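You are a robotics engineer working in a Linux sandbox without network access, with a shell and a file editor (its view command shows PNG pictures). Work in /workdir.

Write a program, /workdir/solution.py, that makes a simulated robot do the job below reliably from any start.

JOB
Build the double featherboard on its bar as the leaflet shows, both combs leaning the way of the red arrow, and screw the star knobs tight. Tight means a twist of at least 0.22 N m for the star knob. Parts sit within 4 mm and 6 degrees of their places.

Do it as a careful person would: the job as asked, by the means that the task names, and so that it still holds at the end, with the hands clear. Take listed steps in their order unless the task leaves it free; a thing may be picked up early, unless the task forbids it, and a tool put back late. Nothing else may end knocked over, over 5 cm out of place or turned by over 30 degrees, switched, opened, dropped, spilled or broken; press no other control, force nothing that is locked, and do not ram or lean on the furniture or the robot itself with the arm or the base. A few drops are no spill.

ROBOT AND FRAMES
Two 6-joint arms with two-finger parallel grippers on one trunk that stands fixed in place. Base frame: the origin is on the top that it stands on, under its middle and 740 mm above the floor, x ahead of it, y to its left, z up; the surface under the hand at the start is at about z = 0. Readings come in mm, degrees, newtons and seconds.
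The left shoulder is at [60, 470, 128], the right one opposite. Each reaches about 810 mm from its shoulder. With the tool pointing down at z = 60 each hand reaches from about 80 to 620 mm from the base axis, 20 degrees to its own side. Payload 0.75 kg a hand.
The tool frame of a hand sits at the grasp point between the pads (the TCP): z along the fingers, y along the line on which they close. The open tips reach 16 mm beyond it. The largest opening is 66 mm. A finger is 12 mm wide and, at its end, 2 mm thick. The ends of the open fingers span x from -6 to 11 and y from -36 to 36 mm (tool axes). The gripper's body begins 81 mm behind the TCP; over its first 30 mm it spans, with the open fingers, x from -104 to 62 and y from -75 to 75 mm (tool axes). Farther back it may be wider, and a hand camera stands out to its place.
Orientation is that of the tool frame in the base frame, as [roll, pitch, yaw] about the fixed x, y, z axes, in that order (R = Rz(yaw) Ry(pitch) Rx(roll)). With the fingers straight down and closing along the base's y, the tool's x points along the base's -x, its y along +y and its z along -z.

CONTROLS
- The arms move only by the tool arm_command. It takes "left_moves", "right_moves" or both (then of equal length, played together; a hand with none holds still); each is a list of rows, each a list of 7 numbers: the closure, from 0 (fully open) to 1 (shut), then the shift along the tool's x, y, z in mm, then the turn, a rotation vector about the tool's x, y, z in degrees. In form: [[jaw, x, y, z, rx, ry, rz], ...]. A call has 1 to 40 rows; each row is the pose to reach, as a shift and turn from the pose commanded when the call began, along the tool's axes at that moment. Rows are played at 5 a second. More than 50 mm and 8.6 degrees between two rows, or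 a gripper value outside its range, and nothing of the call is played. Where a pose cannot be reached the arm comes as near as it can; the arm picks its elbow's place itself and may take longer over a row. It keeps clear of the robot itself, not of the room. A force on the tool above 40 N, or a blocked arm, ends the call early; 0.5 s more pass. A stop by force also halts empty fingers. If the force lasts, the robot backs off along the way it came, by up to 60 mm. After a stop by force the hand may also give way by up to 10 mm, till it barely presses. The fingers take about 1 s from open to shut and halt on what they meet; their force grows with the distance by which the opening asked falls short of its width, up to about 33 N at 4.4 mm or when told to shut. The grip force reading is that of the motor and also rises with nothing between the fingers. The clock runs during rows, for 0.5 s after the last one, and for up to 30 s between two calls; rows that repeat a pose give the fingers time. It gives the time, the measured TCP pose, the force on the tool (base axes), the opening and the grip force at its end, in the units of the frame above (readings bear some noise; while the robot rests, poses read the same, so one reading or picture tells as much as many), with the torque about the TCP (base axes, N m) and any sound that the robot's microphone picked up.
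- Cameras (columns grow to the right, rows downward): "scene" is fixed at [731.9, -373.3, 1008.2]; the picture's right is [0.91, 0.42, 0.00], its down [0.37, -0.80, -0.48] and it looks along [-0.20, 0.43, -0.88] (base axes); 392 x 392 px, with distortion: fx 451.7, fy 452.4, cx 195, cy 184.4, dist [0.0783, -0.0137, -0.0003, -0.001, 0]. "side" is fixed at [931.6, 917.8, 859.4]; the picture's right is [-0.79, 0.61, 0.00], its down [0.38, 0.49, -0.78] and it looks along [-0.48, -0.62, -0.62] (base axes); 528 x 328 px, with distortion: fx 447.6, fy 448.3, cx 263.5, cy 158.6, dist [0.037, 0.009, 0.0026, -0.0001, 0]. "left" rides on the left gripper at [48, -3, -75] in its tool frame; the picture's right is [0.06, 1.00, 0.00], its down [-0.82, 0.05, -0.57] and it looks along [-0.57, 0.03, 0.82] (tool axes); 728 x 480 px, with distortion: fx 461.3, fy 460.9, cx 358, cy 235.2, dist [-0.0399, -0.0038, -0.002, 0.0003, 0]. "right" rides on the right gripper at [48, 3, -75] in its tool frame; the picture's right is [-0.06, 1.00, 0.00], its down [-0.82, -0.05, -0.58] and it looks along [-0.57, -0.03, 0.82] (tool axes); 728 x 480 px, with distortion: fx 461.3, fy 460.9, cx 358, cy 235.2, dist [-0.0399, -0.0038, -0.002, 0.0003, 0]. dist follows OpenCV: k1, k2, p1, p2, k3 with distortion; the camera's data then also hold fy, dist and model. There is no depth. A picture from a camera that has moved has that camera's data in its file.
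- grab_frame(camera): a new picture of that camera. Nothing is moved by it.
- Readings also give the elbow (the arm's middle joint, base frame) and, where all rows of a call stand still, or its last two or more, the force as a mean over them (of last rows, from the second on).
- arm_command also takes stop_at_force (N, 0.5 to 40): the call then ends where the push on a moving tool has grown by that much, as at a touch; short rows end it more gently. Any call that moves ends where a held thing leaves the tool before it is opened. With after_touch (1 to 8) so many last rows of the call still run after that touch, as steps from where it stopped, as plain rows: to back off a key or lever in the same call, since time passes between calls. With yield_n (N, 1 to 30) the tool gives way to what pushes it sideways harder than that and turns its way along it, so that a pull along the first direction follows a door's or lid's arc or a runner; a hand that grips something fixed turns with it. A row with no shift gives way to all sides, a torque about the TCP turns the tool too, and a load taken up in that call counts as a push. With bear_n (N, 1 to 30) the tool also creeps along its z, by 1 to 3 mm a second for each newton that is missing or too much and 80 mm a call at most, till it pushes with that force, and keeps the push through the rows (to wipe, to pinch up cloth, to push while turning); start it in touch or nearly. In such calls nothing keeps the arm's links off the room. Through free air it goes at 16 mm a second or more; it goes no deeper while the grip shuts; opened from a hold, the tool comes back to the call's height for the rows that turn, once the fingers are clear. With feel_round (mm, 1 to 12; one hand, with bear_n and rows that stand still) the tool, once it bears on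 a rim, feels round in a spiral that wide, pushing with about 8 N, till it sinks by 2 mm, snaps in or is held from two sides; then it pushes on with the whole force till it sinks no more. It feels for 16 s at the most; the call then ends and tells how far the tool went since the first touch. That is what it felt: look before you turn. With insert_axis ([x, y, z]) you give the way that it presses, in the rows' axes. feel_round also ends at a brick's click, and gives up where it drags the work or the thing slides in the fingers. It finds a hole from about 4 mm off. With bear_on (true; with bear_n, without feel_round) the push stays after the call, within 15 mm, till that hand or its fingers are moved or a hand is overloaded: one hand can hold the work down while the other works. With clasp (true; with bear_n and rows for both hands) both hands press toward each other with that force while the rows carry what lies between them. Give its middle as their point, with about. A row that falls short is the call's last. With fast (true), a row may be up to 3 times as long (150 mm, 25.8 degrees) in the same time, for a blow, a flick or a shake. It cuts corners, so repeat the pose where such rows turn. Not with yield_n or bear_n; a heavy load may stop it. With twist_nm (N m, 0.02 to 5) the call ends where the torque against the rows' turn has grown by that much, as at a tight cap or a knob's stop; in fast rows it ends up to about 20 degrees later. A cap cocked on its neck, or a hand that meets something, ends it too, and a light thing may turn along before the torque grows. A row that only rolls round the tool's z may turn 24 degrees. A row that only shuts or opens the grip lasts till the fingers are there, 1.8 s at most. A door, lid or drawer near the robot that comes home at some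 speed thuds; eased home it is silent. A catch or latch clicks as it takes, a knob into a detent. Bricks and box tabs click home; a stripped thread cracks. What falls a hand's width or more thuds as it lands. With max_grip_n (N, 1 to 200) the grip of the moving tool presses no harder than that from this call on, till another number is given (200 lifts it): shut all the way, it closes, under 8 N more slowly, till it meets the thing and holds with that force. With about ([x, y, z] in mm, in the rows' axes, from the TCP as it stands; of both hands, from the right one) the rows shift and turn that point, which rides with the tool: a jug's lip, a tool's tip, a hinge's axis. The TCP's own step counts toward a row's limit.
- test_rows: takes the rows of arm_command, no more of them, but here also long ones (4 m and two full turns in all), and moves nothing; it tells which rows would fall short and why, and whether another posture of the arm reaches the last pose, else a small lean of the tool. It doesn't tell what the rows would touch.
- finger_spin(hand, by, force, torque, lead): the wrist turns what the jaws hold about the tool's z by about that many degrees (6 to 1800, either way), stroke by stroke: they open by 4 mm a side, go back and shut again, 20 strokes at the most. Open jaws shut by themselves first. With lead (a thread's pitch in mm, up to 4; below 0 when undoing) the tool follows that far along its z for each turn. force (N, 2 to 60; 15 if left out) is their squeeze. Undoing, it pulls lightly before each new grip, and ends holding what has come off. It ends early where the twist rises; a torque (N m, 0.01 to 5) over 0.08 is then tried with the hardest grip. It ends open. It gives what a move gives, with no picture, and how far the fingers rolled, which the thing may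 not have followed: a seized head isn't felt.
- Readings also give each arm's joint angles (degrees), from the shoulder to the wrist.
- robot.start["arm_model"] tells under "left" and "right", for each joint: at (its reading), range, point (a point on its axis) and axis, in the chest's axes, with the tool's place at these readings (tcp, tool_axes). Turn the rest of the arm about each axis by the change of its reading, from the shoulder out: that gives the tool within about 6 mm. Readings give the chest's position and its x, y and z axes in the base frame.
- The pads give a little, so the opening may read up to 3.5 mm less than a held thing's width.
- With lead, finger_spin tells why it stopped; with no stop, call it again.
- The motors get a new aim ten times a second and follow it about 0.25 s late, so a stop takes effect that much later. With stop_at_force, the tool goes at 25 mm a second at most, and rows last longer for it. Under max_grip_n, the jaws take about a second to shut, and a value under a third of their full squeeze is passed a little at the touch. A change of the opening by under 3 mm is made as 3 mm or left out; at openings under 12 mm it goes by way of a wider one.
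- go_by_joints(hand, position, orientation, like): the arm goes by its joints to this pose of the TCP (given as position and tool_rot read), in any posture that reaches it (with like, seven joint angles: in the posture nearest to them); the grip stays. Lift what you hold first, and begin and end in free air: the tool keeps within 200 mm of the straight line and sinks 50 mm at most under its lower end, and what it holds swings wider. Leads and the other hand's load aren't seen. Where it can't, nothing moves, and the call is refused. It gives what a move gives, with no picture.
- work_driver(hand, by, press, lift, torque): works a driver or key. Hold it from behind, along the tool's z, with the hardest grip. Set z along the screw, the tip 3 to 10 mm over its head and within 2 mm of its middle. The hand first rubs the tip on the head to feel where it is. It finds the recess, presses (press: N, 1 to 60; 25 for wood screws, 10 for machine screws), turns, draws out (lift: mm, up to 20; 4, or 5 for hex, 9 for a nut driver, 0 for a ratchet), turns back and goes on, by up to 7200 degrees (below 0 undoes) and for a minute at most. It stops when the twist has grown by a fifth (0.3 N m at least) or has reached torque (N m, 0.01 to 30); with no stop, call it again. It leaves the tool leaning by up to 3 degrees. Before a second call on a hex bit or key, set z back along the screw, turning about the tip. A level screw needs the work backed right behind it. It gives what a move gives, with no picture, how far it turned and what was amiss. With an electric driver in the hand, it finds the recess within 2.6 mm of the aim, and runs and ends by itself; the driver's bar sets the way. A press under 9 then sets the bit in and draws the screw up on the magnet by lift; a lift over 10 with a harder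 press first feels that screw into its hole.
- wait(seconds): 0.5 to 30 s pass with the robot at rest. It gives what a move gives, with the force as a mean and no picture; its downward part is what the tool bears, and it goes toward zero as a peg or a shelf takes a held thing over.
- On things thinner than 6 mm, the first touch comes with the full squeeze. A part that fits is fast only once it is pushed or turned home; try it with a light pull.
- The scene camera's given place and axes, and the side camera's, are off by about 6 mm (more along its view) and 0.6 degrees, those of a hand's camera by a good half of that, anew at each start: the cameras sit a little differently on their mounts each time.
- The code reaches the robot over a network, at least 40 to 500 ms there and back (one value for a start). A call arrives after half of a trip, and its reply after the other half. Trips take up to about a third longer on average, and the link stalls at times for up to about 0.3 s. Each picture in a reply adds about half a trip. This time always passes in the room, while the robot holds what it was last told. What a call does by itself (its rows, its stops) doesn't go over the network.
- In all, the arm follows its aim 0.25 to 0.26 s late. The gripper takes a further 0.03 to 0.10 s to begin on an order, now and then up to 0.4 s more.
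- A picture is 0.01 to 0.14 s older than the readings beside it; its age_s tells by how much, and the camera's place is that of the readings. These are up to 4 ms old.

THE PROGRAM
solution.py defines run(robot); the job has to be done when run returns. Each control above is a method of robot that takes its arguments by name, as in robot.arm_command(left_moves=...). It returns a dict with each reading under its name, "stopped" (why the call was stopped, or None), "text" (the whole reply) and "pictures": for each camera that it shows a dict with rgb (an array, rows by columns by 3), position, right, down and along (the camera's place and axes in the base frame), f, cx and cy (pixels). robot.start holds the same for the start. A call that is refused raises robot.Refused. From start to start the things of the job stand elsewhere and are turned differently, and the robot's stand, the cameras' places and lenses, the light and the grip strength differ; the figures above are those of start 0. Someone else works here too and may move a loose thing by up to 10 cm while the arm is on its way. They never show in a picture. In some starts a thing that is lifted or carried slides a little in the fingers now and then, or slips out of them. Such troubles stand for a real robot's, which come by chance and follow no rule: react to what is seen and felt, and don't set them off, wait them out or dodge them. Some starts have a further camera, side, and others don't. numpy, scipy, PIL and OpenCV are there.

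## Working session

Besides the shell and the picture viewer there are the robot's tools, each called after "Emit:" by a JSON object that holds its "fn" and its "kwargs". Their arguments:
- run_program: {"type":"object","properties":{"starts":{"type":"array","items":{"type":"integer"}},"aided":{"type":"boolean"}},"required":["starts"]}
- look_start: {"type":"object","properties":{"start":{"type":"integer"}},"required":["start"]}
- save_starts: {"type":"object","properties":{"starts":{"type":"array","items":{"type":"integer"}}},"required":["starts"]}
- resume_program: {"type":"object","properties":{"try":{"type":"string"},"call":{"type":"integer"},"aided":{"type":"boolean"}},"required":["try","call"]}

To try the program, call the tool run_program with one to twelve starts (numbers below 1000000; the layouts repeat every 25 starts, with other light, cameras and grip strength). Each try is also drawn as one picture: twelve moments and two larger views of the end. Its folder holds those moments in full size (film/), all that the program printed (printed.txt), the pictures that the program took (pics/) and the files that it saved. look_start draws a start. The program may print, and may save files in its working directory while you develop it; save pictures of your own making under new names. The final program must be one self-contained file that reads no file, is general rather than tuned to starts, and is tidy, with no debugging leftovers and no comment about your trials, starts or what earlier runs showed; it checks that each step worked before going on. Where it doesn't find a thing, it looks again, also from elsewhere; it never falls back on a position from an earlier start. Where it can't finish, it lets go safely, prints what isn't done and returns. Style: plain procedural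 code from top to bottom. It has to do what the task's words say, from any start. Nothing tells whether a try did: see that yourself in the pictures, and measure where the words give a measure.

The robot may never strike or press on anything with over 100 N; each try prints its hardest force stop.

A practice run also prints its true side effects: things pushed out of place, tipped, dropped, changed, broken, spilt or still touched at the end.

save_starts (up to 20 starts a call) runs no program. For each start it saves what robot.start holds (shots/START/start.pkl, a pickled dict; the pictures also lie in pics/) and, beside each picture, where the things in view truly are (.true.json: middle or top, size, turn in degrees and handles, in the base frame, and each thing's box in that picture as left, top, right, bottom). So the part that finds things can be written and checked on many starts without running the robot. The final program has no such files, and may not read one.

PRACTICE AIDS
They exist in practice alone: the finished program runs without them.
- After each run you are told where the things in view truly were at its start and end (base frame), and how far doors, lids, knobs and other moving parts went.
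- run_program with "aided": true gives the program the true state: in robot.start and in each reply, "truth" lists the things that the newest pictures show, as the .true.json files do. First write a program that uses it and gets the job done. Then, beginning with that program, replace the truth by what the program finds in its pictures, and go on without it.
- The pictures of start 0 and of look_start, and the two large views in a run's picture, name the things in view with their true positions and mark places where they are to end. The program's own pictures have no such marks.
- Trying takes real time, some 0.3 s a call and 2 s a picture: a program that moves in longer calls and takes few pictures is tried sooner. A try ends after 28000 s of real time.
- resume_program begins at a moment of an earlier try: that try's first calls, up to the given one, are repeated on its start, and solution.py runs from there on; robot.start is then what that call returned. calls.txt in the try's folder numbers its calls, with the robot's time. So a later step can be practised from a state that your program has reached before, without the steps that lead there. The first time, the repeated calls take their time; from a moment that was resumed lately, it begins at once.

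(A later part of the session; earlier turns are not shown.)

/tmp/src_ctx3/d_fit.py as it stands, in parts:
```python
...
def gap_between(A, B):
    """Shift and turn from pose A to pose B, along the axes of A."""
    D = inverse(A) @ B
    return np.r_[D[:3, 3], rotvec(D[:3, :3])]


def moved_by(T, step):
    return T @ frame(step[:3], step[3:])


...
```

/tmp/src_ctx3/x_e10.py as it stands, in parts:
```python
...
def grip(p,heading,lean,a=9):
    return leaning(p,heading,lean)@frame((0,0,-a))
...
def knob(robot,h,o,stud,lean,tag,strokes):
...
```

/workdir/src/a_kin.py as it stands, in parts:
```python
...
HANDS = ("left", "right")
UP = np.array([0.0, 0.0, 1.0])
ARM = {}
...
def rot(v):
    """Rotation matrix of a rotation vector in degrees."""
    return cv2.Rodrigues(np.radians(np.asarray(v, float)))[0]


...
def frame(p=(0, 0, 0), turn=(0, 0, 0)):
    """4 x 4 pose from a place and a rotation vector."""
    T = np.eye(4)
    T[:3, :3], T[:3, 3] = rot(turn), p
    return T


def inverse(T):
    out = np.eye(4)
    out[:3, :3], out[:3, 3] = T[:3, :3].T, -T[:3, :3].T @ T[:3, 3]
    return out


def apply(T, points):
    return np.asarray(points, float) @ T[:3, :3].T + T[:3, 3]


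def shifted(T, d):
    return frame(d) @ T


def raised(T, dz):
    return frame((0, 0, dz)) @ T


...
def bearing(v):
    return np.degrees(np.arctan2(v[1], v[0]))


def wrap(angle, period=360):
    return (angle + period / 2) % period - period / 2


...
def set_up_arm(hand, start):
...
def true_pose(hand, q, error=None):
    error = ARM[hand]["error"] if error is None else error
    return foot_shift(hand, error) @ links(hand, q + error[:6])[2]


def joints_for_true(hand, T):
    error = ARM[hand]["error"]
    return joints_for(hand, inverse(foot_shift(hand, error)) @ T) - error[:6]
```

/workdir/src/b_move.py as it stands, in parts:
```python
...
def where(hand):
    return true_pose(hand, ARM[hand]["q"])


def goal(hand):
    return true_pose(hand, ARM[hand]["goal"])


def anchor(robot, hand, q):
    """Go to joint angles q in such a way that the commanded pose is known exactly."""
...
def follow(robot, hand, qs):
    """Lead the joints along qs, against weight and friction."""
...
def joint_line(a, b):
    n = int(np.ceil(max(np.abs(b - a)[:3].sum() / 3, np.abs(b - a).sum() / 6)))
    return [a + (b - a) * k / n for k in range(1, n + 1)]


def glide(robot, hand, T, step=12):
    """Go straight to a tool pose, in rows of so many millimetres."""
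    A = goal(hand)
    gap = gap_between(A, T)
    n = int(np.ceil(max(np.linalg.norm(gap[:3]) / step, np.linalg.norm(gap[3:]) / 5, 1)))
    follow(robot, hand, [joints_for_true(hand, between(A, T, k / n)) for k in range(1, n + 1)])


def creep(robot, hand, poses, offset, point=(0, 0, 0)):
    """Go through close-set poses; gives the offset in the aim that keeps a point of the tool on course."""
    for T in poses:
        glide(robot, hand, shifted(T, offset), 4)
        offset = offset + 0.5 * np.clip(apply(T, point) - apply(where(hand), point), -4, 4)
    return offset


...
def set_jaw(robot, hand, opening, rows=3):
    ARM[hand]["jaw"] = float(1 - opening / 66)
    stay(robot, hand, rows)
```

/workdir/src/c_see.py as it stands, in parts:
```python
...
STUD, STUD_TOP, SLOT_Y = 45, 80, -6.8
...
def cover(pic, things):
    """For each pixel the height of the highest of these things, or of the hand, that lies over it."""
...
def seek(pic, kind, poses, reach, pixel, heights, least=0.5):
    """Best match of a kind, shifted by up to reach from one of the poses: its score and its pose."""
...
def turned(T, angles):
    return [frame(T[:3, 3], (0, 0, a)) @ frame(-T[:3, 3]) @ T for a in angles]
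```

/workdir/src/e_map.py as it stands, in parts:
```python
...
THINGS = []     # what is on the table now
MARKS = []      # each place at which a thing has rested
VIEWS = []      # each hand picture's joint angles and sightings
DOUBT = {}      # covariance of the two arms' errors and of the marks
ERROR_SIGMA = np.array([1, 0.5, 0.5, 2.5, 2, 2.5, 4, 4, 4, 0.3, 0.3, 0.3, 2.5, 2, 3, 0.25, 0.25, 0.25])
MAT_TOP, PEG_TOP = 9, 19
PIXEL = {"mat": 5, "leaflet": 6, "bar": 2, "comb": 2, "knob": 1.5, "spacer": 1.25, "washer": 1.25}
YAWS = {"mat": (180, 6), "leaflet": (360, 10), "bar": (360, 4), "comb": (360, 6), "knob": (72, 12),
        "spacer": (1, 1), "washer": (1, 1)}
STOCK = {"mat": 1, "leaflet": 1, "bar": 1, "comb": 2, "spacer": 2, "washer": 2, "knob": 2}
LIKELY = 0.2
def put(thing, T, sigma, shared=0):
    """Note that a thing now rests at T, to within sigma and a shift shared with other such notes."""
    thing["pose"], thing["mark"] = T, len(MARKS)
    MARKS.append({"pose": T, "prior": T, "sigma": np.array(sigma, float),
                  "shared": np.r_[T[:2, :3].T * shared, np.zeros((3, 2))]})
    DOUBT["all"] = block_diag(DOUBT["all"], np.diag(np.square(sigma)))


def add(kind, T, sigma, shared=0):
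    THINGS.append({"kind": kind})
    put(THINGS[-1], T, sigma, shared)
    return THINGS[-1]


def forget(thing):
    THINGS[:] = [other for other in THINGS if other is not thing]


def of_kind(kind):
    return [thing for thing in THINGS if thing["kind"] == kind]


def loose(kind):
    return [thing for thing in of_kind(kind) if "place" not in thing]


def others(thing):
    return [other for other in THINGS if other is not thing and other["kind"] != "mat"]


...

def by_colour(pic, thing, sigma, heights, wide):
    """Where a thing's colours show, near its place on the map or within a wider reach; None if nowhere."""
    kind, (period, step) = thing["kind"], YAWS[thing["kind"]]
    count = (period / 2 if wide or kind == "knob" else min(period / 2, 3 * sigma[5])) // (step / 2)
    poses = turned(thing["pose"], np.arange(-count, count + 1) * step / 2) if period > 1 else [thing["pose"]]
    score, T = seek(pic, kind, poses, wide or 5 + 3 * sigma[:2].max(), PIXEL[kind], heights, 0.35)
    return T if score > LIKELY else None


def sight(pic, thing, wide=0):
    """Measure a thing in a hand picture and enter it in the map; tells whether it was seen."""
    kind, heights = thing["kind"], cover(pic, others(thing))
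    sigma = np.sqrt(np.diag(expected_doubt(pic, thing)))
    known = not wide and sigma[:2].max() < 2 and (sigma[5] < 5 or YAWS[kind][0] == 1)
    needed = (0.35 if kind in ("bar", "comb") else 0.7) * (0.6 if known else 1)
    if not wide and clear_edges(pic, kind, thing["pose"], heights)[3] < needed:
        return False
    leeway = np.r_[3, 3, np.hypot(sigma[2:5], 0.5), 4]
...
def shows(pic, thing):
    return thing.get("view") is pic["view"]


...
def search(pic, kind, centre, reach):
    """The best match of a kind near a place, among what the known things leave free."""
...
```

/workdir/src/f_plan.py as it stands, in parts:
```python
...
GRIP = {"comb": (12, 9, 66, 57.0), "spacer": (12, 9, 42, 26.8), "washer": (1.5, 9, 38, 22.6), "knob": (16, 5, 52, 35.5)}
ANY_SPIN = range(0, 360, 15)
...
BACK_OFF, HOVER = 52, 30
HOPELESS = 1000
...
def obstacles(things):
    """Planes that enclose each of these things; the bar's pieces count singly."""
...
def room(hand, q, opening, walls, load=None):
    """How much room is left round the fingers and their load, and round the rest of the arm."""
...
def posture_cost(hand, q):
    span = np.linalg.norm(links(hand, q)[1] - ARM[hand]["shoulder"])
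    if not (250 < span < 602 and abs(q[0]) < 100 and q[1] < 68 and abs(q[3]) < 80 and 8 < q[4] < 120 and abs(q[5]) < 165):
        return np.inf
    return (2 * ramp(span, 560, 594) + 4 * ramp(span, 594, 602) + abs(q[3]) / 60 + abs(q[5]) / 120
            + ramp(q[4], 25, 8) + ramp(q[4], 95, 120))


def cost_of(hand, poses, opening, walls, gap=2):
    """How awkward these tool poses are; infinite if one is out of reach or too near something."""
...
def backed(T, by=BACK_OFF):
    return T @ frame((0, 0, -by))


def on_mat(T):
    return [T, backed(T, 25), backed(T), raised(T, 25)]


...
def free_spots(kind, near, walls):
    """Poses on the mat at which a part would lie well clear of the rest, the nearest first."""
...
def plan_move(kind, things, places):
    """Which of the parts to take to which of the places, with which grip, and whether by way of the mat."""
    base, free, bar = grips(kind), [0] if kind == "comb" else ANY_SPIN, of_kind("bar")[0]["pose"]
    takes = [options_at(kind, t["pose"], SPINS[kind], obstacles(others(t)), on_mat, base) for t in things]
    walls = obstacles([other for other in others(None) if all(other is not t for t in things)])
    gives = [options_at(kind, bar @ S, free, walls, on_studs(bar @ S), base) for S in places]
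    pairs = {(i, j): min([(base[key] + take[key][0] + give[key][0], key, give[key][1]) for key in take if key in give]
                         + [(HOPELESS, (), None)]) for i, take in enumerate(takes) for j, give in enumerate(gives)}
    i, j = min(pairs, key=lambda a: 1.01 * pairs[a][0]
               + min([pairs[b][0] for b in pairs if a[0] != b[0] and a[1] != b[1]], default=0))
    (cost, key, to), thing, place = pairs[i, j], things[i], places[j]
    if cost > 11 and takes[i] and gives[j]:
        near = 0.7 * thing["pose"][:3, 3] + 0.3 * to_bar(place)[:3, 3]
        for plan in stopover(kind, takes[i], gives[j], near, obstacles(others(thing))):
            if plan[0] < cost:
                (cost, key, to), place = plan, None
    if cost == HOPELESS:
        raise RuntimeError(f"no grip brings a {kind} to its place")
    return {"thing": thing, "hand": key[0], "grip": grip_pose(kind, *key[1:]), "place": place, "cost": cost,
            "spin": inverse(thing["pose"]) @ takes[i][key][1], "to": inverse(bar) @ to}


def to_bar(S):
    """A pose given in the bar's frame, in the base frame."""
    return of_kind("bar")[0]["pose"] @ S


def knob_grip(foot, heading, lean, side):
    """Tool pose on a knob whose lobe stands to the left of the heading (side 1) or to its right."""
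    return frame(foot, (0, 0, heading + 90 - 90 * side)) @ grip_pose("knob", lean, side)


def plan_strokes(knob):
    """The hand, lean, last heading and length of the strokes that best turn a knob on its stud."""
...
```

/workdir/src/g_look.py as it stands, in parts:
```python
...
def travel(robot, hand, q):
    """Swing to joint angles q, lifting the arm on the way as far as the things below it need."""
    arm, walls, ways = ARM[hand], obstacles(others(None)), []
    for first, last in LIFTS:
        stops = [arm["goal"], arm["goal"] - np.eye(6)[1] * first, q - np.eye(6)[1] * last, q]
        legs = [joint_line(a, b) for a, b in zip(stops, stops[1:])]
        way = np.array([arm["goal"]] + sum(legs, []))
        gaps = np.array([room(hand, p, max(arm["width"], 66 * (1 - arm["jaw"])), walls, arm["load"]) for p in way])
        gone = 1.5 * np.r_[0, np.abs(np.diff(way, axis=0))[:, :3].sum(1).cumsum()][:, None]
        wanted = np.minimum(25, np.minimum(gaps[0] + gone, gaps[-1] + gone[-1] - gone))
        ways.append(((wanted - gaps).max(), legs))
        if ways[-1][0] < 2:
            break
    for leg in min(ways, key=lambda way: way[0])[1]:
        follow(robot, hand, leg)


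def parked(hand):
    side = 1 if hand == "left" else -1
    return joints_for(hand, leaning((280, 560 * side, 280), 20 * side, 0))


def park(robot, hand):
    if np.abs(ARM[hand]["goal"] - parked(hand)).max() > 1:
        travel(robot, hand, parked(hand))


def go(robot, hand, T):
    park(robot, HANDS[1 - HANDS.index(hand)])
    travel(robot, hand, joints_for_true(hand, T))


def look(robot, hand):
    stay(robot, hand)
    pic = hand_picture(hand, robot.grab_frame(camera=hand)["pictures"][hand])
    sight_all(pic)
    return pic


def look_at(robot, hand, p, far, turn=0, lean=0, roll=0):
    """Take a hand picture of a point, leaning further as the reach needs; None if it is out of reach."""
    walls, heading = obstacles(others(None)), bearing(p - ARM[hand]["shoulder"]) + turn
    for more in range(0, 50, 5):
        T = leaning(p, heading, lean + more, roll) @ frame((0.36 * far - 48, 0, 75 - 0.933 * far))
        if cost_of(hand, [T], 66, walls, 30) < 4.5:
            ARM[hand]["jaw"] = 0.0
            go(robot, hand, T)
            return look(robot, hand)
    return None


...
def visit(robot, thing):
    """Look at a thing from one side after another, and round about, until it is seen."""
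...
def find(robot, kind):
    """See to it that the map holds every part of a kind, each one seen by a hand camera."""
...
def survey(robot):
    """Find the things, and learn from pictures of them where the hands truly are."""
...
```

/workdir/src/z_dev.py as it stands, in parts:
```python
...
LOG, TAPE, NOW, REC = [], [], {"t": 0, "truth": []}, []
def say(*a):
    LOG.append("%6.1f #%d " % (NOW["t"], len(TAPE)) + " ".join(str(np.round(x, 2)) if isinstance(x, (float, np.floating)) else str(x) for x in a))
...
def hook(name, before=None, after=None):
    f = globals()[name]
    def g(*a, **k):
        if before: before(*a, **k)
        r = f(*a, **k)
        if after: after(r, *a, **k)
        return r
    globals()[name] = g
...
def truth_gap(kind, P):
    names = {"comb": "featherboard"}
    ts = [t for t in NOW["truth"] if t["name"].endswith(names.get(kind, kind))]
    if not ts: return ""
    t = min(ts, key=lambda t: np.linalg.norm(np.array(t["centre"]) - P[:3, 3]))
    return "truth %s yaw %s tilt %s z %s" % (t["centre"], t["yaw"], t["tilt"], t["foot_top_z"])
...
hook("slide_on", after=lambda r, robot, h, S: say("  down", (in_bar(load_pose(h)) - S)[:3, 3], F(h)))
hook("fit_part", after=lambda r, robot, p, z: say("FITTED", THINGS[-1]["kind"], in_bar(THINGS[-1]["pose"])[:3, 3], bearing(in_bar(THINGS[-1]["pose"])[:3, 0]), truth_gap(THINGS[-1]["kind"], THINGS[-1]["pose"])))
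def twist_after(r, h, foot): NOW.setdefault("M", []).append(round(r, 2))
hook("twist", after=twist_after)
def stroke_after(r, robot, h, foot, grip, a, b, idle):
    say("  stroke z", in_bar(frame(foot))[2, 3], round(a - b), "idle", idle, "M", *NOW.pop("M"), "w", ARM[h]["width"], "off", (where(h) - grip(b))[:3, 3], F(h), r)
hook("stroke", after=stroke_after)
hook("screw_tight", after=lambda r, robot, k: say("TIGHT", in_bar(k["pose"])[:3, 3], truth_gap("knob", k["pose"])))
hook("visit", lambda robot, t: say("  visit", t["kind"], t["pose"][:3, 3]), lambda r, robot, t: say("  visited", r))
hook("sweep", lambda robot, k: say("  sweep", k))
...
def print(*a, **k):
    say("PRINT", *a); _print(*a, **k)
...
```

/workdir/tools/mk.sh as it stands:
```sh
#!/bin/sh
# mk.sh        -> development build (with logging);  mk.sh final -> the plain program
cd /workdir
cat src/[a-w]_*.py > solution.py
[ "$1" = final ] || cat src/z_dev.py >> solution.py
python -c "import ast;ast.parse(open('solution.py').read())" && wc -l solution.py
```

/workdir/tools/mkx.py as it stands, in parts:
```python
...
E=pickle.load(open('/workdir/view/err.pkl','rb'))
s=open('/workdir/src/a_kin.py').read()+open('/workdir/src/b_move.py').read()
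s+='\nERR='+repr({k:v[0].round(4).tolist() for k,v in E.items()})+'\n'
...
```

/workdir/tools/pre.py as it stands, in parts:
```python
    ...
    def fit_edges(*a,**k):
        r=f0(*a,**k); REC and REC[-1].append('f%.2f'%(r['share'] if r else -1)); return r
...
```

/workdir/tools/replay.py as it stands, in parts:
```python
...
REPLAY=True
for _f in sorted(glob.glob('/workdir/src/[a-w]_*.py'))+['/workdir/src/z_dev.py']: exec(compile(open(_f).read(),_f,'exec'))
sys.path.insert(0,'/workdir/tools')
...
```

```bash
cd /workdir; python - <<'E'
s=open('/workdir/src/e_map.py').read()
a=s.index("def by_colour("); b=s.index("def sight(pic")
s=s[:a]+'''def by_colour(pic, thing, sigma, heights, wide):
    """Where a thing's colours show, near its place on the map or within a wider reach; None if nowhere."""
    kind, (period, step) = thing["kind"], YAWS[thing["kind"]]
    count = (period / 2 if wide or kind == "knob" else min(period / 2, 3 * sigma[5])) // (step / 2)
    angles, reach = np.arange(-count, count + 1) * step / 2, wide or 5 + 3 * sigma[:2].max()
    score, T = seek(pic, kind, turned(thing["pose"], angles if period > 1 else [0]), reach, PIXEL[kind], heights, 0.35)
    if kind == "bar" and seek(pic, kind, turned(T, [180]), 4, PIXEL[kind], heights, 0.35)[0] > 1.3 * score:
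        T = turned(T, [180])[0]
    if reach > 25:
        score, T = seek(pic, kind, turned(T, np.arange(-3, 4) * step / 3), 15, PIXEL[kind], heights, 0.35)
    return T if score > LIKELY else None


'''+s[b:]
open('/workdir/src/e_map.py','w').write(s)
s=open('/workdir/src/b_move.py').read()
s=s.replace("np.abs(b - a)[:3].sum() / 3,","np.abs(b - a)[:3].sum() / 2.4,")
open('/workdir/src/b_move.py','w').write(s)
s=open('/workdir/src/f_plan.py').read()
s=s.replace("q[1] < 68 and","q[1] < 69 and")
s=s.replace('''    i, j = min(pairs, key=lambda a: 1.01 * pairs[a][0]
               + min([pairs[b][0] for b in pairs if a[0] != b[0] and a[1] != b[1]], default=0))
''','''    first = 0.99 if kind == "knob" and max(pair[0] for pair in pairs.values()) < HOPELESS else 1.01
    i, j = min(pairs, key=lambda a: first * pairs[a][0]
               + min([pairs[b][0] for b in pairs if a[0] != b[0] and a[1] != b[1]], default=0))
''')
s=s.replace('''    first = 0.99 if kind == "knob" and max(pair[0] for pair in pairs.values()) < HOPELESS else 1.01
''','''    # The more awkward knob goes first, since a knob on its stud leaves the hands less room.
    first = 0.99 if kind == "knob" and all(takes) else 1.01
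''')
open('/workdir/src/f_plan.py','w').write(s)
E
cat > src/h_job.py <<'E'


# ---------------------------------------------------------------- handling parts

# The leaflet's steps: the kind, the height of its foot over the mat, and the height at which it is let go.
STEPS = [("comb", 9.6, 9.6), ("spacer", 27.6, 27.6), ("comb", 45.6, 45.6), ("washer", 63.6, 73), ("knob", 74, 74)]
NUDGES = [(0, 0), (0, 0), (0, 1.5), (0, -1.5), (1.5, 0), (-1.5, 0), (0, 3), (0, -3)]


def in_bar(T):
    return inverse(of_kind("bar")[0]["pose"]) @ T


def holds(hand, kind):
    return abs(ARM[hand]["width"] - GRIP[kind][3]) < 3


def load_pose(hand):
    return where(hand) @ ARM[hand]["load"]["pose"]


def check_load(robot, hand):
    """Measure how the part lies in the fingers."""
    pic, load = look(robot, hand), ARM[hand]["load"]
    if not holds(hand, load["kind"]):
        raise RuntimeError(f"a {load['kind']} has left the fingers")
    tool, best = true_pose(hand, pic["view"]["q"]), {"hits": 0, "share": 0}
    heights = cover(dict(pic, fingers=pic["fingers"][:2]), of_kind("bar"))
    for x, z in sorted([(x, z) for x in range(-9, 10, 3) for z in (-6, -3, 0, 3, 6)], key=np.linalg.norm):
        fit = fit_edges(pic, load["kind"], tool @ frame((x, 0, z)) @ load["pose"], [3, 1, 3, 1, 5, 1.5], heights)
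        if fit and fit["hits"] > 1.1 * best["hits"]:
            best = fit
        if best["share"] > 0.8:
            break
    if best["share"] > 0.5:
        load["pose"] = inverse(tool) @ best["pose"]


def close_in(robot, hand, T):
    """Bring the open fingers down along the tool onto a grip; gives the offset in the aim."""
    offset = creep(robot, hand, [backed(T, by) for by in (44, 40, 36, 32, 28)], np.zeros(3))
    for by in (26, 24, 22):
        if abs(gap_between(T, where(hand))[1]) > 1:
            offset = creep(robot, hand, [backed(T, by)], offset)
    for by in (20, 16, 12, 8, 4, 0, 0, 0):
        offset = creep(robot, hand, [backed(T, by)], offset)
        miss = np.linalg.norm((where(hand) - backed(T, by))[:3, 3])
        if by == 0 and miss < 2:
            return offset
        if miss > 5.5:
            break
    raise RuntimeError("something keeps the fingers from a grip")


def pick_up(robot, plan):
    """Take the part as planned; tells False if it is no longer where the plan has it."""
    hand, thing, kind = plan["hand"], plan["thing"], plan["thing"]["kind"]
    planned = thing["pose"] @ plan["spin"] @ plan["grip"]
    go(robot, hand, backed(planned), GRIP[kind][2])
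    if not shows(look(robot, hand), thing) and not visit(robot, thing):
        forget(thing)
        return False
    P = thing["pose"] @ plan["spin"]
    if np.abs(gap_between(planned, P @ plan["grip"])).max() > 5:
        return False
    go(robot, hand, backed(planned), GRIP[kind][2])
    close_in(robot, hand, P @ plan["grip"])
    set_jaw(robot, hand, 0, 5)
    if not holds(hand, kind):
        raise RuntimeError(f"the fingers have missed a {kind}")
    nominal = inverse(plan["grip"])
    slid = gap_between(nominal, inverse(where(hand)) @ P) * [1, 0, 1, 0, 1, 0]
    ARM[hand]["load"] = {"kind": kind, "pose": moved_by(nominal, slid)}
    forget(thing)
    if P[2, 3] > (MAT_TOP + PEG_TOP) / 2:
        add("peg", frame((*P[:2, 3], MAT_TOP)), np.ones(6))
    glide(robot, hand, raised(goal(hand), 25), 5)
    check_load(robot, hand)
    return True


def let_go(robot, hand, opening):
    """Open the fingers and draw them back along the tool."""
    set_jaw(robot, hand, opening)
    ARM[hand]["load"], T = None, goal(hand)
    glide(robot, hand, backed(T, 20), 5)
    glide(robot, hand, backed(T))


def set_down(robot, hand, P):
    """Lay the held part on the mat."""
    load = ARM[hand]["load"]
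    go(robot, hand, raised(P, 25) @ inverse(load["pose"]), 0)
    check_load(robot, hand)
    poses = [raised(P, z) @ inverse(load["pose"]) for z in (20, 16, 12, 8, 4, 1, -1)]
    creep(robot, hand, poses, np.zeros(3), load["pose"][:3, 3])
    at = load_pose(hand)
    let_go(robot, hand, GRIP[load["kind"]][2])
    add(load["kind"], frame((*at[:2, 3], MAT_TOP), (0, 0, bearing(at[:3, 0]))), [2, 2, 0.3, 0.1, 0.1, 3])
    look(robot, hand)


def holding_at(hand, S, z):
    """Tool pose that holds the part at pose S in the bar's frame, but at height z."""
    return to_bar(raised(S, z - S[2, 3])) @ inverse(ARM[hand]["load"]["pose"])


def stir(robot, hand, T, radius):
    """Rub round in two small circles, so that a chamfer can catch."""
    ring = [shifted(T, rot((0, 0, a))[:, 0] * radius) for a in range(60, 721, 60)]
    follow(robot, hand, [joints_for_true(hand, A) for A in ring + [raised(T, -1)]])


def find_studs(robot, hand, S):
    """Lower the held part onto the tips of the studs; gives the aim's offset if it has gone on, else None."""
    point = ARM[hand]["load"]["pose"][:3, 3]
    poses = [holding_at(hand, S, STUD_TOP + z) for z in (23, 19, 15, 11, 7, 3)]
    offset = creep(robot, hand, poses, np.zeros(3), point)
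    for depth, radius in ((1, 0), (5, 0), (7, 0), (7, 2), (7, 3)):
        T = holding_at(hand, S, STUD_TOP - depth)
        if radius:
            stir(robot, hand, shifted(T, offset), radius)
        else:
            glide(robot, hand, shifted(T, offset), 2)
        if in_bar(load_pose(hand))[2, 3] < STUD_TOP - 3.5:
            check_load(robot, hand)
            return offset if in_bar(load_pose(hand))[2, 3] < STUD_TOP - 2.5 else None
        offset = offset + 0.5 * (apply(T, point) - apply(where(hand), point)) * [1, 1, 0]
    return None


def slide_on(robot, hand, S):
    """Slide the held part over the studs down to pose S in the bar's frame."""
    go(robot, hand, holding_at(hand, S, STUD_TOP + HOVER), 0)
    for nudge in NUDGES:
        check_load(robot, hand)
        offset = find_studs(robot, hand, shifted(S, (*nudge, 0)))
        if offset is not None:
            break
        glide(robot, hand, raised(goal(hand), 33), 4)
    else:
        raise RuntimeError(f"a {ARM[hand]['load']['kind']} does not go onto the studs")
    T = shifted(holding_at(hand, S, S[2, 3] - 1), offset)
    glide(robot, hand, T, 3)
    for depth in (3, 6):
        if in_bar(load_pose(hand))[2, 3] > S[2, 3] + 2:
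            stir(robot, hand, raised(T, -depth), 1.5)


def sits(robot, kind, place, height, yaw=0, hand=None):
    """Whether the pictures show a part in this place, where the map then holds it."""
    P = to_bar(frame((*place[:2, 3], height), (0, 0, yaw)))
    thing = add(kind, P, [0.6, 1.2, 0.3, 0.2, 0.2, 1.5] if kind == "comb" else [0.5, 0.5, 1, 0.5, 0.5, 4 if hand else 20])
    thing["place"] = place
    seen = hand and shows(look(robot, hand), thing) or visit(robot, thing)
    if seen and np.abs(gap_between(P, thing["pose"])[:3]).max() < 3:
        return True
    forget(thing)
    return False


def move_part(robot, kind, places, height):
    """Take a loose part to one of the places, or to a spot on the way there."""
    plan = plan_move(kind, loose(kind), places)
    hand = plan["hand"]
    if not pick_up(robot, plan):
        return
    if plan["place"] is None:
        set_down(robot, hand, to_bar(plan["to"]))
        return
    slide_on(robot, hand, plan["to"])
    yaw = bearing(in_bar(load_pose(hand))[:3, 0])
    let_go(robot, hand, GRIP[kind][2])
    if not sits(robot, kind, plan["place"], height, yaw, hand):
        raise RuntimeError(f"a {kind} does not sit in its place")


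def recover(robot):
    """Leave both hands empty and clear of the work."""
    for hand in HANDS:
        arm = ARM[hand]
        if arm["load"] and holds(hand, arm["load"]["kind"]):
            kind, walls, G = arm["load"]["kind"], obstacles(others(None)), inverse(arm["load"]["pose"])
            glide(robot, hand, raised(goal(hand), max(0, STUD_TOP + HOVER - in_bar(load_pose(hand))[2, 3])), 4)
            for spot in free_spots(kind, load_pose(hand)[:3, 3], walls):
                cost, P = min([(cost_of(hand, on_mat(A @ G), GRIP[kind][2], walls), A)
                               for A in turned(spot, [0] if kind == "comb" else ANY_SPIN)], key=lambda o: o[0])
                if cost < 5:
                    set_down(robot, hand, P)
                    break
        elif np.abs(arm["goal"] - parked(hand)).max() > 1:
            arm["goal"] = arm["q"]
            let_go(robot, hand, np.clip(arm["width"] + 14, 40, 66))


# ---------------------------------------------------------------- screwing

KNOB_HOME, PITCH = 66.5, 1.25
# Torque in N m, beyond the joints' friction, that is aimed at, and that will do where the grip gives way.
TIGHT, TIGHT_ENOUGH = 0.4, 0.3


def twist(hand, foot):
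    """The torque, in N m, with which the hand turns clockwise about the upright through a point."""
    reply = ARM[hand]["reply"]
    return reply[hand + "_wrist_torque"][2] + np.cross(where(hand)[:3, 3] - foot, reply[hand + "_wrist_force"])[2] / 1000


def sweep_round(robot, hand, grip, a, b, step):
    """Carry the tool round the stud from heading a to heading b."""
    headings = np.linspace(a, b, int(np.ceil(abs(b - a) / step)) + 1)[1:]
    follow(robot, hand, [joints_for_true(hand, grip(heading)) for heading in headings])


def stroke(robot, hand, foot, grip, start, end, frictions):
    """Turn the gripped knob while feeling the torque; tells whether it has come tight."""
    heading, extra, peak, width = start, 0, 0, ARM[hand]["width"]
    near_home = in_bar(frame(foot))[2, 3] < KNOB_HOME + 2
    while heading > end:
        to = max(end, heading - (4 if extra > 0.1 else 18 if near_home else 80))
        sweep_round(robot, hand, grip, heading, to, 2 if extra > 0.1 else 7)
        heading, extra = to, twist(hand, foot) - np.median(frictions)
        peak = max(peak, extra)
        if extra < 0.1:
            frictions.append(twist(hand, foot))
        if extra > TIGHT or peak > TIGHT_ENOUGH and (extra < peak - 0.08 or abs(ARM[hand]["width"] - width) > 1.5):
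            return True
    return False


def turn_knob(robot, knob, hand, lean, end, length, frictions):
    """Give a knob up to eight strokes and let go; tells whether it has come tight."""
    opening, offset = GRIP["knob"][2], None
    foot, yaw = np.r_[to_bar(knob["place"])[:2, 3], knob["pose"][2, 3]], bearing(knob["pose"][:3, 0])
    for _ in range(8):
        start = end + length + 6 - (end + length + 6 - yaw) % 36
        side = 1 if abs(wrap(start - yaw, 72)) < 18 else -1
        if offset is None:
            glide(robot, hand, backed(knob_grip(foot, start, lean, side)))
            offset = close_in(robot, hand, knob_grip(foot, start, lean, side)) * UP
        else:
            sweep_round(robot, hand, lambda h: knob_grip(foot + offset, h, lean, side), end, start, 7)
        set_jaw(robot, hand, 0)
        if not holds(hand, "knob"):
            raise RuntimeError("the fingers have missed a knob")
        tight = stroke(robot, hand, foot, lambda h: knob_grip(foot + offset - 1.5 * UP, h, lean, side),
                       start, end, frictions)
        gone = wrap(start - bearing((where(hand) @ inverse(knob_grip(foot, 0, lean, side)))[:3, 0]))
        yaw, foot = yaw - gone, foot - UP * PITCH * gone / 360
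        put(knob, frame(foot, (0, 0, yaw)), [0.4, 0.4, 1, 0.5, 0.5, 4])
        if tight:
            break
        set_jaw(robot, hand, opening, 2)
    let_go(robot, hand, opening)
    return tight


def screw_tight(robot, knob):
    """Screw a knob down its stud until it is tight, and see that it has come home."""
    hand, lean, end, length = plan_strokes(knob)
    frictions, tight = [0.07] * 5, False
    go(robot, hand, backed(knob_grip(knob["pose"][:3, 3], end + length, lean, 1)), GRIP["knob"][2])
    for _ in range(12):
        if not shows(look(robot, hand), knob) or np.abs(in_bar(knob["pose"]) - knob["place"])[:2, 3].max() > 3:
            del knob["view"]
            raise RuntimeError("a knob is not to be seen on its stud")
        if tight and in_bar(knob["pose"])[2, 3] < KNOB_HOME + 1.5:
            knob["tight"] = True
            return
        tight = turn_knob(robot, knob, hand, lean, end, length, frictions)
    raise RuntimeError("a knob does not come home")


# ---------------------------------------------------------------- the job

def do_step(robot, kind, height, release):
    """Fit the one comb or the two other parts of a step; a knob is screwed tight at once."""
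    places = [frame((x, -SLOT_Y * (kind == "comb"), release)) for x in ((0,) if kind == "comb" else (STUD, -STUD))]
    upset = False
    for _ in range(16):
        try:
            empty = [S for S in places if all(thing.get("place") is not S for thing in of_kind(kind))]
            if upset and len(of_kind(kind)) < STOCK[kind]:
                empty = [S for S in empty if not sits(robot, kind, S, height)]
            upset = False
            find(robot, kind)
            slack = [knob for knob in of_kind("knob") if "place" in knob and "tight" not in knob]
            if slack:
                screw_tight(robot, slack[0])
            elif empty:
                move_part(robot, kind, empty, height)
            else:
                return
        except RuntimeError as trouble:
            print("Trouble:", trouble)
            recover(robot)
            upset = True
    raise RuntimeError(f"a {kind} could not be fitted")


def run(robot):
    for store in (THINGS, MARKS, VIEWS):
        store.clear()
    DOUBT["all"] = np.diag(np.tile(ERROR_SIGMA, 2) ** 2)
    for hand in HANDS:
        set_up_arm(hand, robot.start)
        anchor(robot, hand, parked(hand))
    try:
        survey(robot)
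        for step in STEPS:
            do_step(robot, *step)
        print("The featherboard is built and both knobs are tight.")
    except (RuntimeError, robot.Refused) as trouble:
        print("Not done:", trouble)
        recover(robot)
    for hand in HANDS:
        park(robot, hand)
E
python - <<'E'
s=open('/workdir/src/g_look.py').read()
s=s.replace('''def go(robot, hand, T):
    park(robot, HANDS[1 - HANDS.index(hand)])
''','''def go(robot, hand, T, opening):
    park(robot, HANDS[1 - HANDS.index(hand)])
    ARM[hand]["jaw"] = 1 - opening / 66
''')
s=s.replace('''            ARM[hand]["jaw"] = 0.0
            go(robot, hand, T)
''','''            go(robot, hand, T, 66)
''')
s=s.replace('''    arm, walls, ways = ARM[hand], obstacles(others(None)), []
''','''    arm, walls, ways = ARM[hand], obstacles(others(None)), []
    if np.abs(q - arm["goal"]).max() < 0.5:
        return
''')
s=s.replace('''def park(robot, hand):
    if np.abs(ARM[hand]["goal"] - parked(hand)).max() > 1:
        travel(robot, hand, parked(hand))
''','''def park(robot, hand):
    travel(robot, hand, parked(hand))
''')
s=s.replace('''    arm, walls, ways = ARM[hand], obstacles(others(None)), []
    if np.abs(q - arm["goal"]).max() < 0.5:
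        return
''','''    if np.abs(q - ARM[hand]["goal"]).max() < 0.5:
        return
    arm, walls, ways = ARM[hand], obstacles(others(None)), []
''')
open('/workdir/src/g_look.py','w').write(s)
s=open('/workdir/src/z_dev.py').read()
s=s.replace('''hook("fit_part", after=lambda r, robot, p, z: say("FITTED", THINGS[-1]["kind"],''','''hook("sits", after=lambda r, robot, *a: say("FITTED" if r else "NOTFITTED", THINGS[-1]["kind"],''')
s=s.replace('''round(a - b), "idle", idle, "M", *NOW.pop("M")''','''round(a - b), "idle", np.median(idle), "M", *NOW.pop("M")''')
s=s.replace('''def twist_after(r, h, foot): NOW.setdefault("M", []).append(round(r, 2))''','''def twist_after(r, h, foot):
    if NOW.get("tw") != len(TAPE): NOW.setdefault("M", []).append(round(r, 2))
    NOW["tw"] = len(TAPE)''')
s=s.replace('''hook("visit", lambda robot, t: say("  visit", t["kind"], t["pose"][:3, 3]), lambda r, robot, t: say("  visited", r))''','''hook("visit", lambda robot, t: say("  visit", t["kind"], t["pose"][:3, 3]), lambda r, robot, t: say("  visited", r, t["pose"][:3, 3], truth_gap(t["kind"], t["pose"]), REC))''')
open('/workdir/src/z_dev.py','w').write(s)
E
cat > tools/sum.py <<'E'
# brief report of runs: python tools/sum.py 029 [030 ...]
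import sys,glob,re
import numpy as np
for pre in sys.argv[1:]:
  for d in sorted(glob.glob(f'/workdir/runs/{pre}*'),key=lambda s:int(s.split('start')[-1])):
    try: L=open(d+'/log.txt').read().split('\n')
    except FileNotFoundError: print(d,'no log'); continue
    print('==',d.split('/')[-1],[l for l in L if 'END' in l][0].strip()); tries=[]; n=0; last=''
    for l in L:
        if ' studs ' in l:
            k=l.count('[')-(1 if 'None' in l else 2); tries.append(str(k)+('!' if 'None' in l else ''))
        if 'PLAN' in l: tries.append(' '+l.split()[3][0]+l.split()[4][0]+l.split()[6]+('>' if l.endswith('stop') else ':'))
        if ' load ' in l:
            g=np.array(re.search(r'load \[([^\]]*)\]',l).group(1).split(),float)
            if np.abs(g[:3]).max()>2 or np.abs(g[3:]).max()>3 or float(re.search(r' f(-?[\d.]+) w',l).group(1))<.55: print('  ',l[:210])
        if 'stroke z' in l:
            n+=1
            if l.endswith('True'): print('   strokes',n,l[l.index('idle'):l.index(' off')]); n=0
        if any(w in l for w in ('PRINT Tr','PRINT Not','STOPPED','REFUSED','TEXT','Traceback','Error','visited','NOTFITTED',' sweep ')): print('  ',l[:210])
    print('  ',''.join(tries))
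E
tools/mk.sh; OMP_NUM_THREADS=1 python tools/d1.py 10 14 8 9
```

```text
1509 solution.py
10 5s c:l30/5  s:l25/2 r30/3  c:r40/6  w:l25/2 r35/3  k:r50/5 [r40 0 72]r58/12 [l25 0 72]
14 5s c:l35/6  s:l25/2 r35/3  c:r5/12>r40/6  w:l25/2 r35/3  k:r56/8 [l25 0 72]r35/2 [r40 0 72]
 8 4s c:l25/5  s:l25/2 r30/3  c:r0/12>r40/6  w:l25/2 r35/3  k:l53/7 [l20 0 72]r40/3 [r50 12 72]
 9 4s c:r40/8  s:l25/2 r30/3  c:l15/9  w:l25/2 r35/3  k:r56/9 [l20 0 72]l40/3 [r40 0 72]
```

Emit:
{"fn": "run_program", "kwargs": {"starts": [2,3,5,10], "aided": true}}

```text
start 2: the program ran to its end; ended at 1130 s after 596 calls; force stops 0; side effects: none; picture: runs/029_start2/film.png
truly, at the start (base frame, mm): ash featherboard middle [448.0, -197.0, 18.0], turned -111.0 degrees; ash featherboard middle [361.0, 404.0, 18.0], turned 37.0 degrees; walnut spacer middle [545.0, -86.0, 18.0], turned 10.0 degrees; thick brass washer middle [530.0, -165.0, 21.0], turned 90.0 degrees; walnut spacer middle [481.0, 343.0, 18.0], turned -97.0 degrees; thick brass washer middle [530.0, 355.0, 21.0], turned 90.0 degrees; star knob middle [635.0, -9.0, 20.0], turned -15.0 degrees; star knob middle [590.0, 401.0, 20.0], turned -49.0 degrees; featherboard leaflet middle [174.0, 70.0, 133.0], turned 92.0 degrees; mitre slot bar middle [455.0, 95.0, 49.0], turned 90.0 degrees; featherboard kit board middle [500.0, 95.0, 12.0], turned 90.0 degrees
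truly, at the end (base frame, mm): ash featherboard middle [448.0, 96.0, 64.0], turned 90.0 degrees; ash featherboard middle [449.0, 95.0, 28.0], turned 90.0 degrees; walnut spacer middle [454.0, 49.0, 46.0], turned 24.0 degrees; thick brass washer middle [532.0, -145.0, 11.0], turned 97.0 degrees; walnut spacer middle [456.0, 139.0, 46.0], turned -123.0 degrees; thick brass washer middle [454.0, 50.0, 74.0], turned 61.0 degrees; star knob middle [635.0, -9.0, 20.0], turned -15.0 degrees; star knob middle [590.0, 401.0, 20.0], turned -49.0 degrees
Trouble: the right arm was stopped: stopped in row 4 (right hand): the held thing left the tool; the commanded pose is now the measured one
Trouble: the right arm was stopped: stopped in row 5 (right hand): the held thing left the tool; the commanded pose is now the measured one
Trouble: no grip brings a washer to its place
Trouble: no grip brings a washer to its place
Trouble: no grip brings a washer to its place
Trouble: no grip brings a washer to its place
Trouble: no grip brings a washer to its place
Trouble: no grip brings a washer to its place
Trouble: no grip brings a washer to its place
Trouble: no grip brings a washer to its place
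Trouble: no grip brings a washer to its place
Trouble: no grip brings a washer to its place
Trouble: no grip brings a washer to its place
Trouble: no grip brings a washer to its place
Trouble: no grip brings a washer to its place
Trouble: no grip brings a washer to its place
Not done: a washer could not be fitted

start 3: the program ran to its end; ended at 1773 s after 1003 calls; force stops 0; side effects: none; picture: runs/029_start3/film.png
truly, at the start (base frame, mm): ash featherboard middle [450.0, -261.0, 18.0], turned -75.0 degrees; ash featherboard middle [415.0, 318.0, 18.0], turned -163.0 degrees; walnut spacer middle [527.0, -138.0, 18.0], turned -71.0 degrees; thick brass washer middle [580.0, -215.0, 21.0], turned 90.0 degrees; walnut spacer middle [575.0, 230.0, 18.0], turned 90.0 degrees; thick brass washer middle [580.0, 305.0, 21.0], turned 90.0 degrees; star knob middle [562.0, -295.0, 20.0], turned -68.0 degrees; star knob middle [635.0, 154.0, 20.0], turned 166.0 degrees; featherboard leaflet middle [201.0, 60.0, 133.0], turned 94.0 degrees; mitre slot bar middle [505.0, 45.0, 49.0], turned 90.0 degrees; featherboard kit board middle [550.0, 45.0, 12.0], turned 90.0 degrees
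truly, at the end (base frame, mm): ash featherboard middle [500.0, 45.0, 63.0], turned 90.0 degrees; ash featherboard middle [497.0, 45.0, 27.0], turned 90.0 degrees; walnut spacer middle [505.0, 0.0, 45.0], turned -57.0 degrees; thick brass washer middle [505.0, 0.0, 74.0], turned 131.0 degrees; walnut spacer middle [506.0, 89.0, 45.0], turned 75.0 degrees; thick brass washer middle [506.0, 89.0, 74.0], turned 60.0 degrees; star knob middle [505.0, -2.0, 86.0], turned -77.0 degrees; star knob middle [505.0, 91.0, 86.0], turned 126.0 degrees
The featherboard is built and both knobs are tight.

start 5: the program ran to its end; ended at 1696 s after 1030 calls; force stops 0; side effects: none; picture: runs/029_start5/film.png
truly, at the start (base frame, mm): ash featherboard middle [428.0, -242.0, 18.0], turned 15.0 degrees; ash featherboard middle [426.0, 271.0, 18.0], turned -53.0 degrees; walnut spacer middle [536.0, -140.0, 18.0], turned -41.0 degrees; thick brass washer middle [580.0, -215.0, 21.0], turned 90.0 degrees; walnut spacer middle [528.0, 267.0, 18.0], turned 149.0 degrees; thick brass washer middle [580.0, 305.0, 21.0], turned 90.0 degrees; star knob middle [608.0, -286.0, 20.0], turned 82.0 degrees; star knob middle [651.0, -24.0, 20.0], turned -13.0 degrees; featherboard leaflet middle [227.0, 154.0, 133.0], turned 96.0 degrees; mitre slot bar middle [505.0, 45.0, 49.0], turned 90.0 degrees; featherboard kit board middle [550.0, 45.0, 12.0], turned 90.0 degrees
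truly, at the end (base frame, mm): ash featherboard middle [499.0, 46.0, 27.0], turned 89.0 degrees; ash featherboard middle [500.0, 46.0, 63.0], turned 89.0 degrees; walnut spacer middle [505.0, 1.0, 45.0], turned -31.0 degrees; thick brass washer middle [505.0, 1.0, 74.0], turned 102.0 degrees; walnut spacer middle [506.0, 90.0, 45.0], turned 135.0 degrees; thick brass washer middle [506.0, 90.0, 74.0], turned 27.0 degrees; star knob middle [505.0, 1.0, 86.0], turned 73.0 degrees; star knob middle [506.0, 89.0, 86.0], turned -36.0 degrees
The featherboard is built and both knobs are tight.

start 10: the program ran to its end; ended at 1189 s after 651 calls; force stops 0; side effects: none; picture: runs/029_start10/film.png
truly, at the start (base frame, mm): ash featherboard middle [409.0, -226.0, 18.0], turned -69.0 degrees; ash featherboard middle [467.0, 232.0, 18.0], turned 92.0 degrees; walnut spacer middle [535.0, -265.0, 18.0], turned -102.0 degrees; thick brass washer middle [580.0, -215.0, 21.0], turned 90.0 degrees; walnut spacer middle [531.0, 285.0, 18.0], turned -73.0 degrees; thick brass washer middle [580.0, 305.0, 21.0], turned 90.0 degrees; star knob middle [671.0, 8.0, 20.0], turned 129.0 degrees; star knob middle [677.0, -60.0, 20.0], turned 56.0 degrees; featherboard leaflet middle [217.0, 113.0, 133.0], turned 77.0 degrees; mitre slot bar middle [505.0, 45.0, 49.0], turned 90.0 degrees; featherboard kit board middle [550.0, 45.0, 12.0], turned 90.0 degrees
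truly, at the end (base frame, mm): ash featherboard middle [500.0, 45.0, 63.0], turned 90.0 degrees; ash featherboard middle [497.0, 46.0, 27.0], turned 89.0 degrees; walnut spacer middle [506.0, 0.0, 45.0], turned -82.0 degrees; thick brass washer middle [506.0, 0.0, 74.0], turned 96.0 degrees; walnut spacer middle [505.0, 90.0, 45.0], turned -103.0 degrees; thick brass washer middle [506.0, 90.0, 74.0], turned 31.0 degrees; star knob middle [671.0, 8.0, 20.0], turned 129.0 degrees; star knob middle [506.0, 1.0, 86.0], turned 36.0 degrees
Trouble: something keeps the fingers from a grip
Trouble: no grip brings a knob to its place
Trouble: no grip brings a knob to its place
Trouble: no grip brings a knob to its place
Trouble: no grip brings a knob to its place
Trouble: no grip brings a knob to its place
Trouble: no grip brings a knob to its place
Trouble: no grip brings a knob to its place
Trouble: no grip brings a knob to its place
Trouble: no grip brings a knob to its place
Trouble: no grip brings a knob to its place
Trouble: no grip brings a knob to its place
Trouble: no grip brings a knob to its place
Trouble: no grip brings a knob to its place
Not done: a knob could not be fitted
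```

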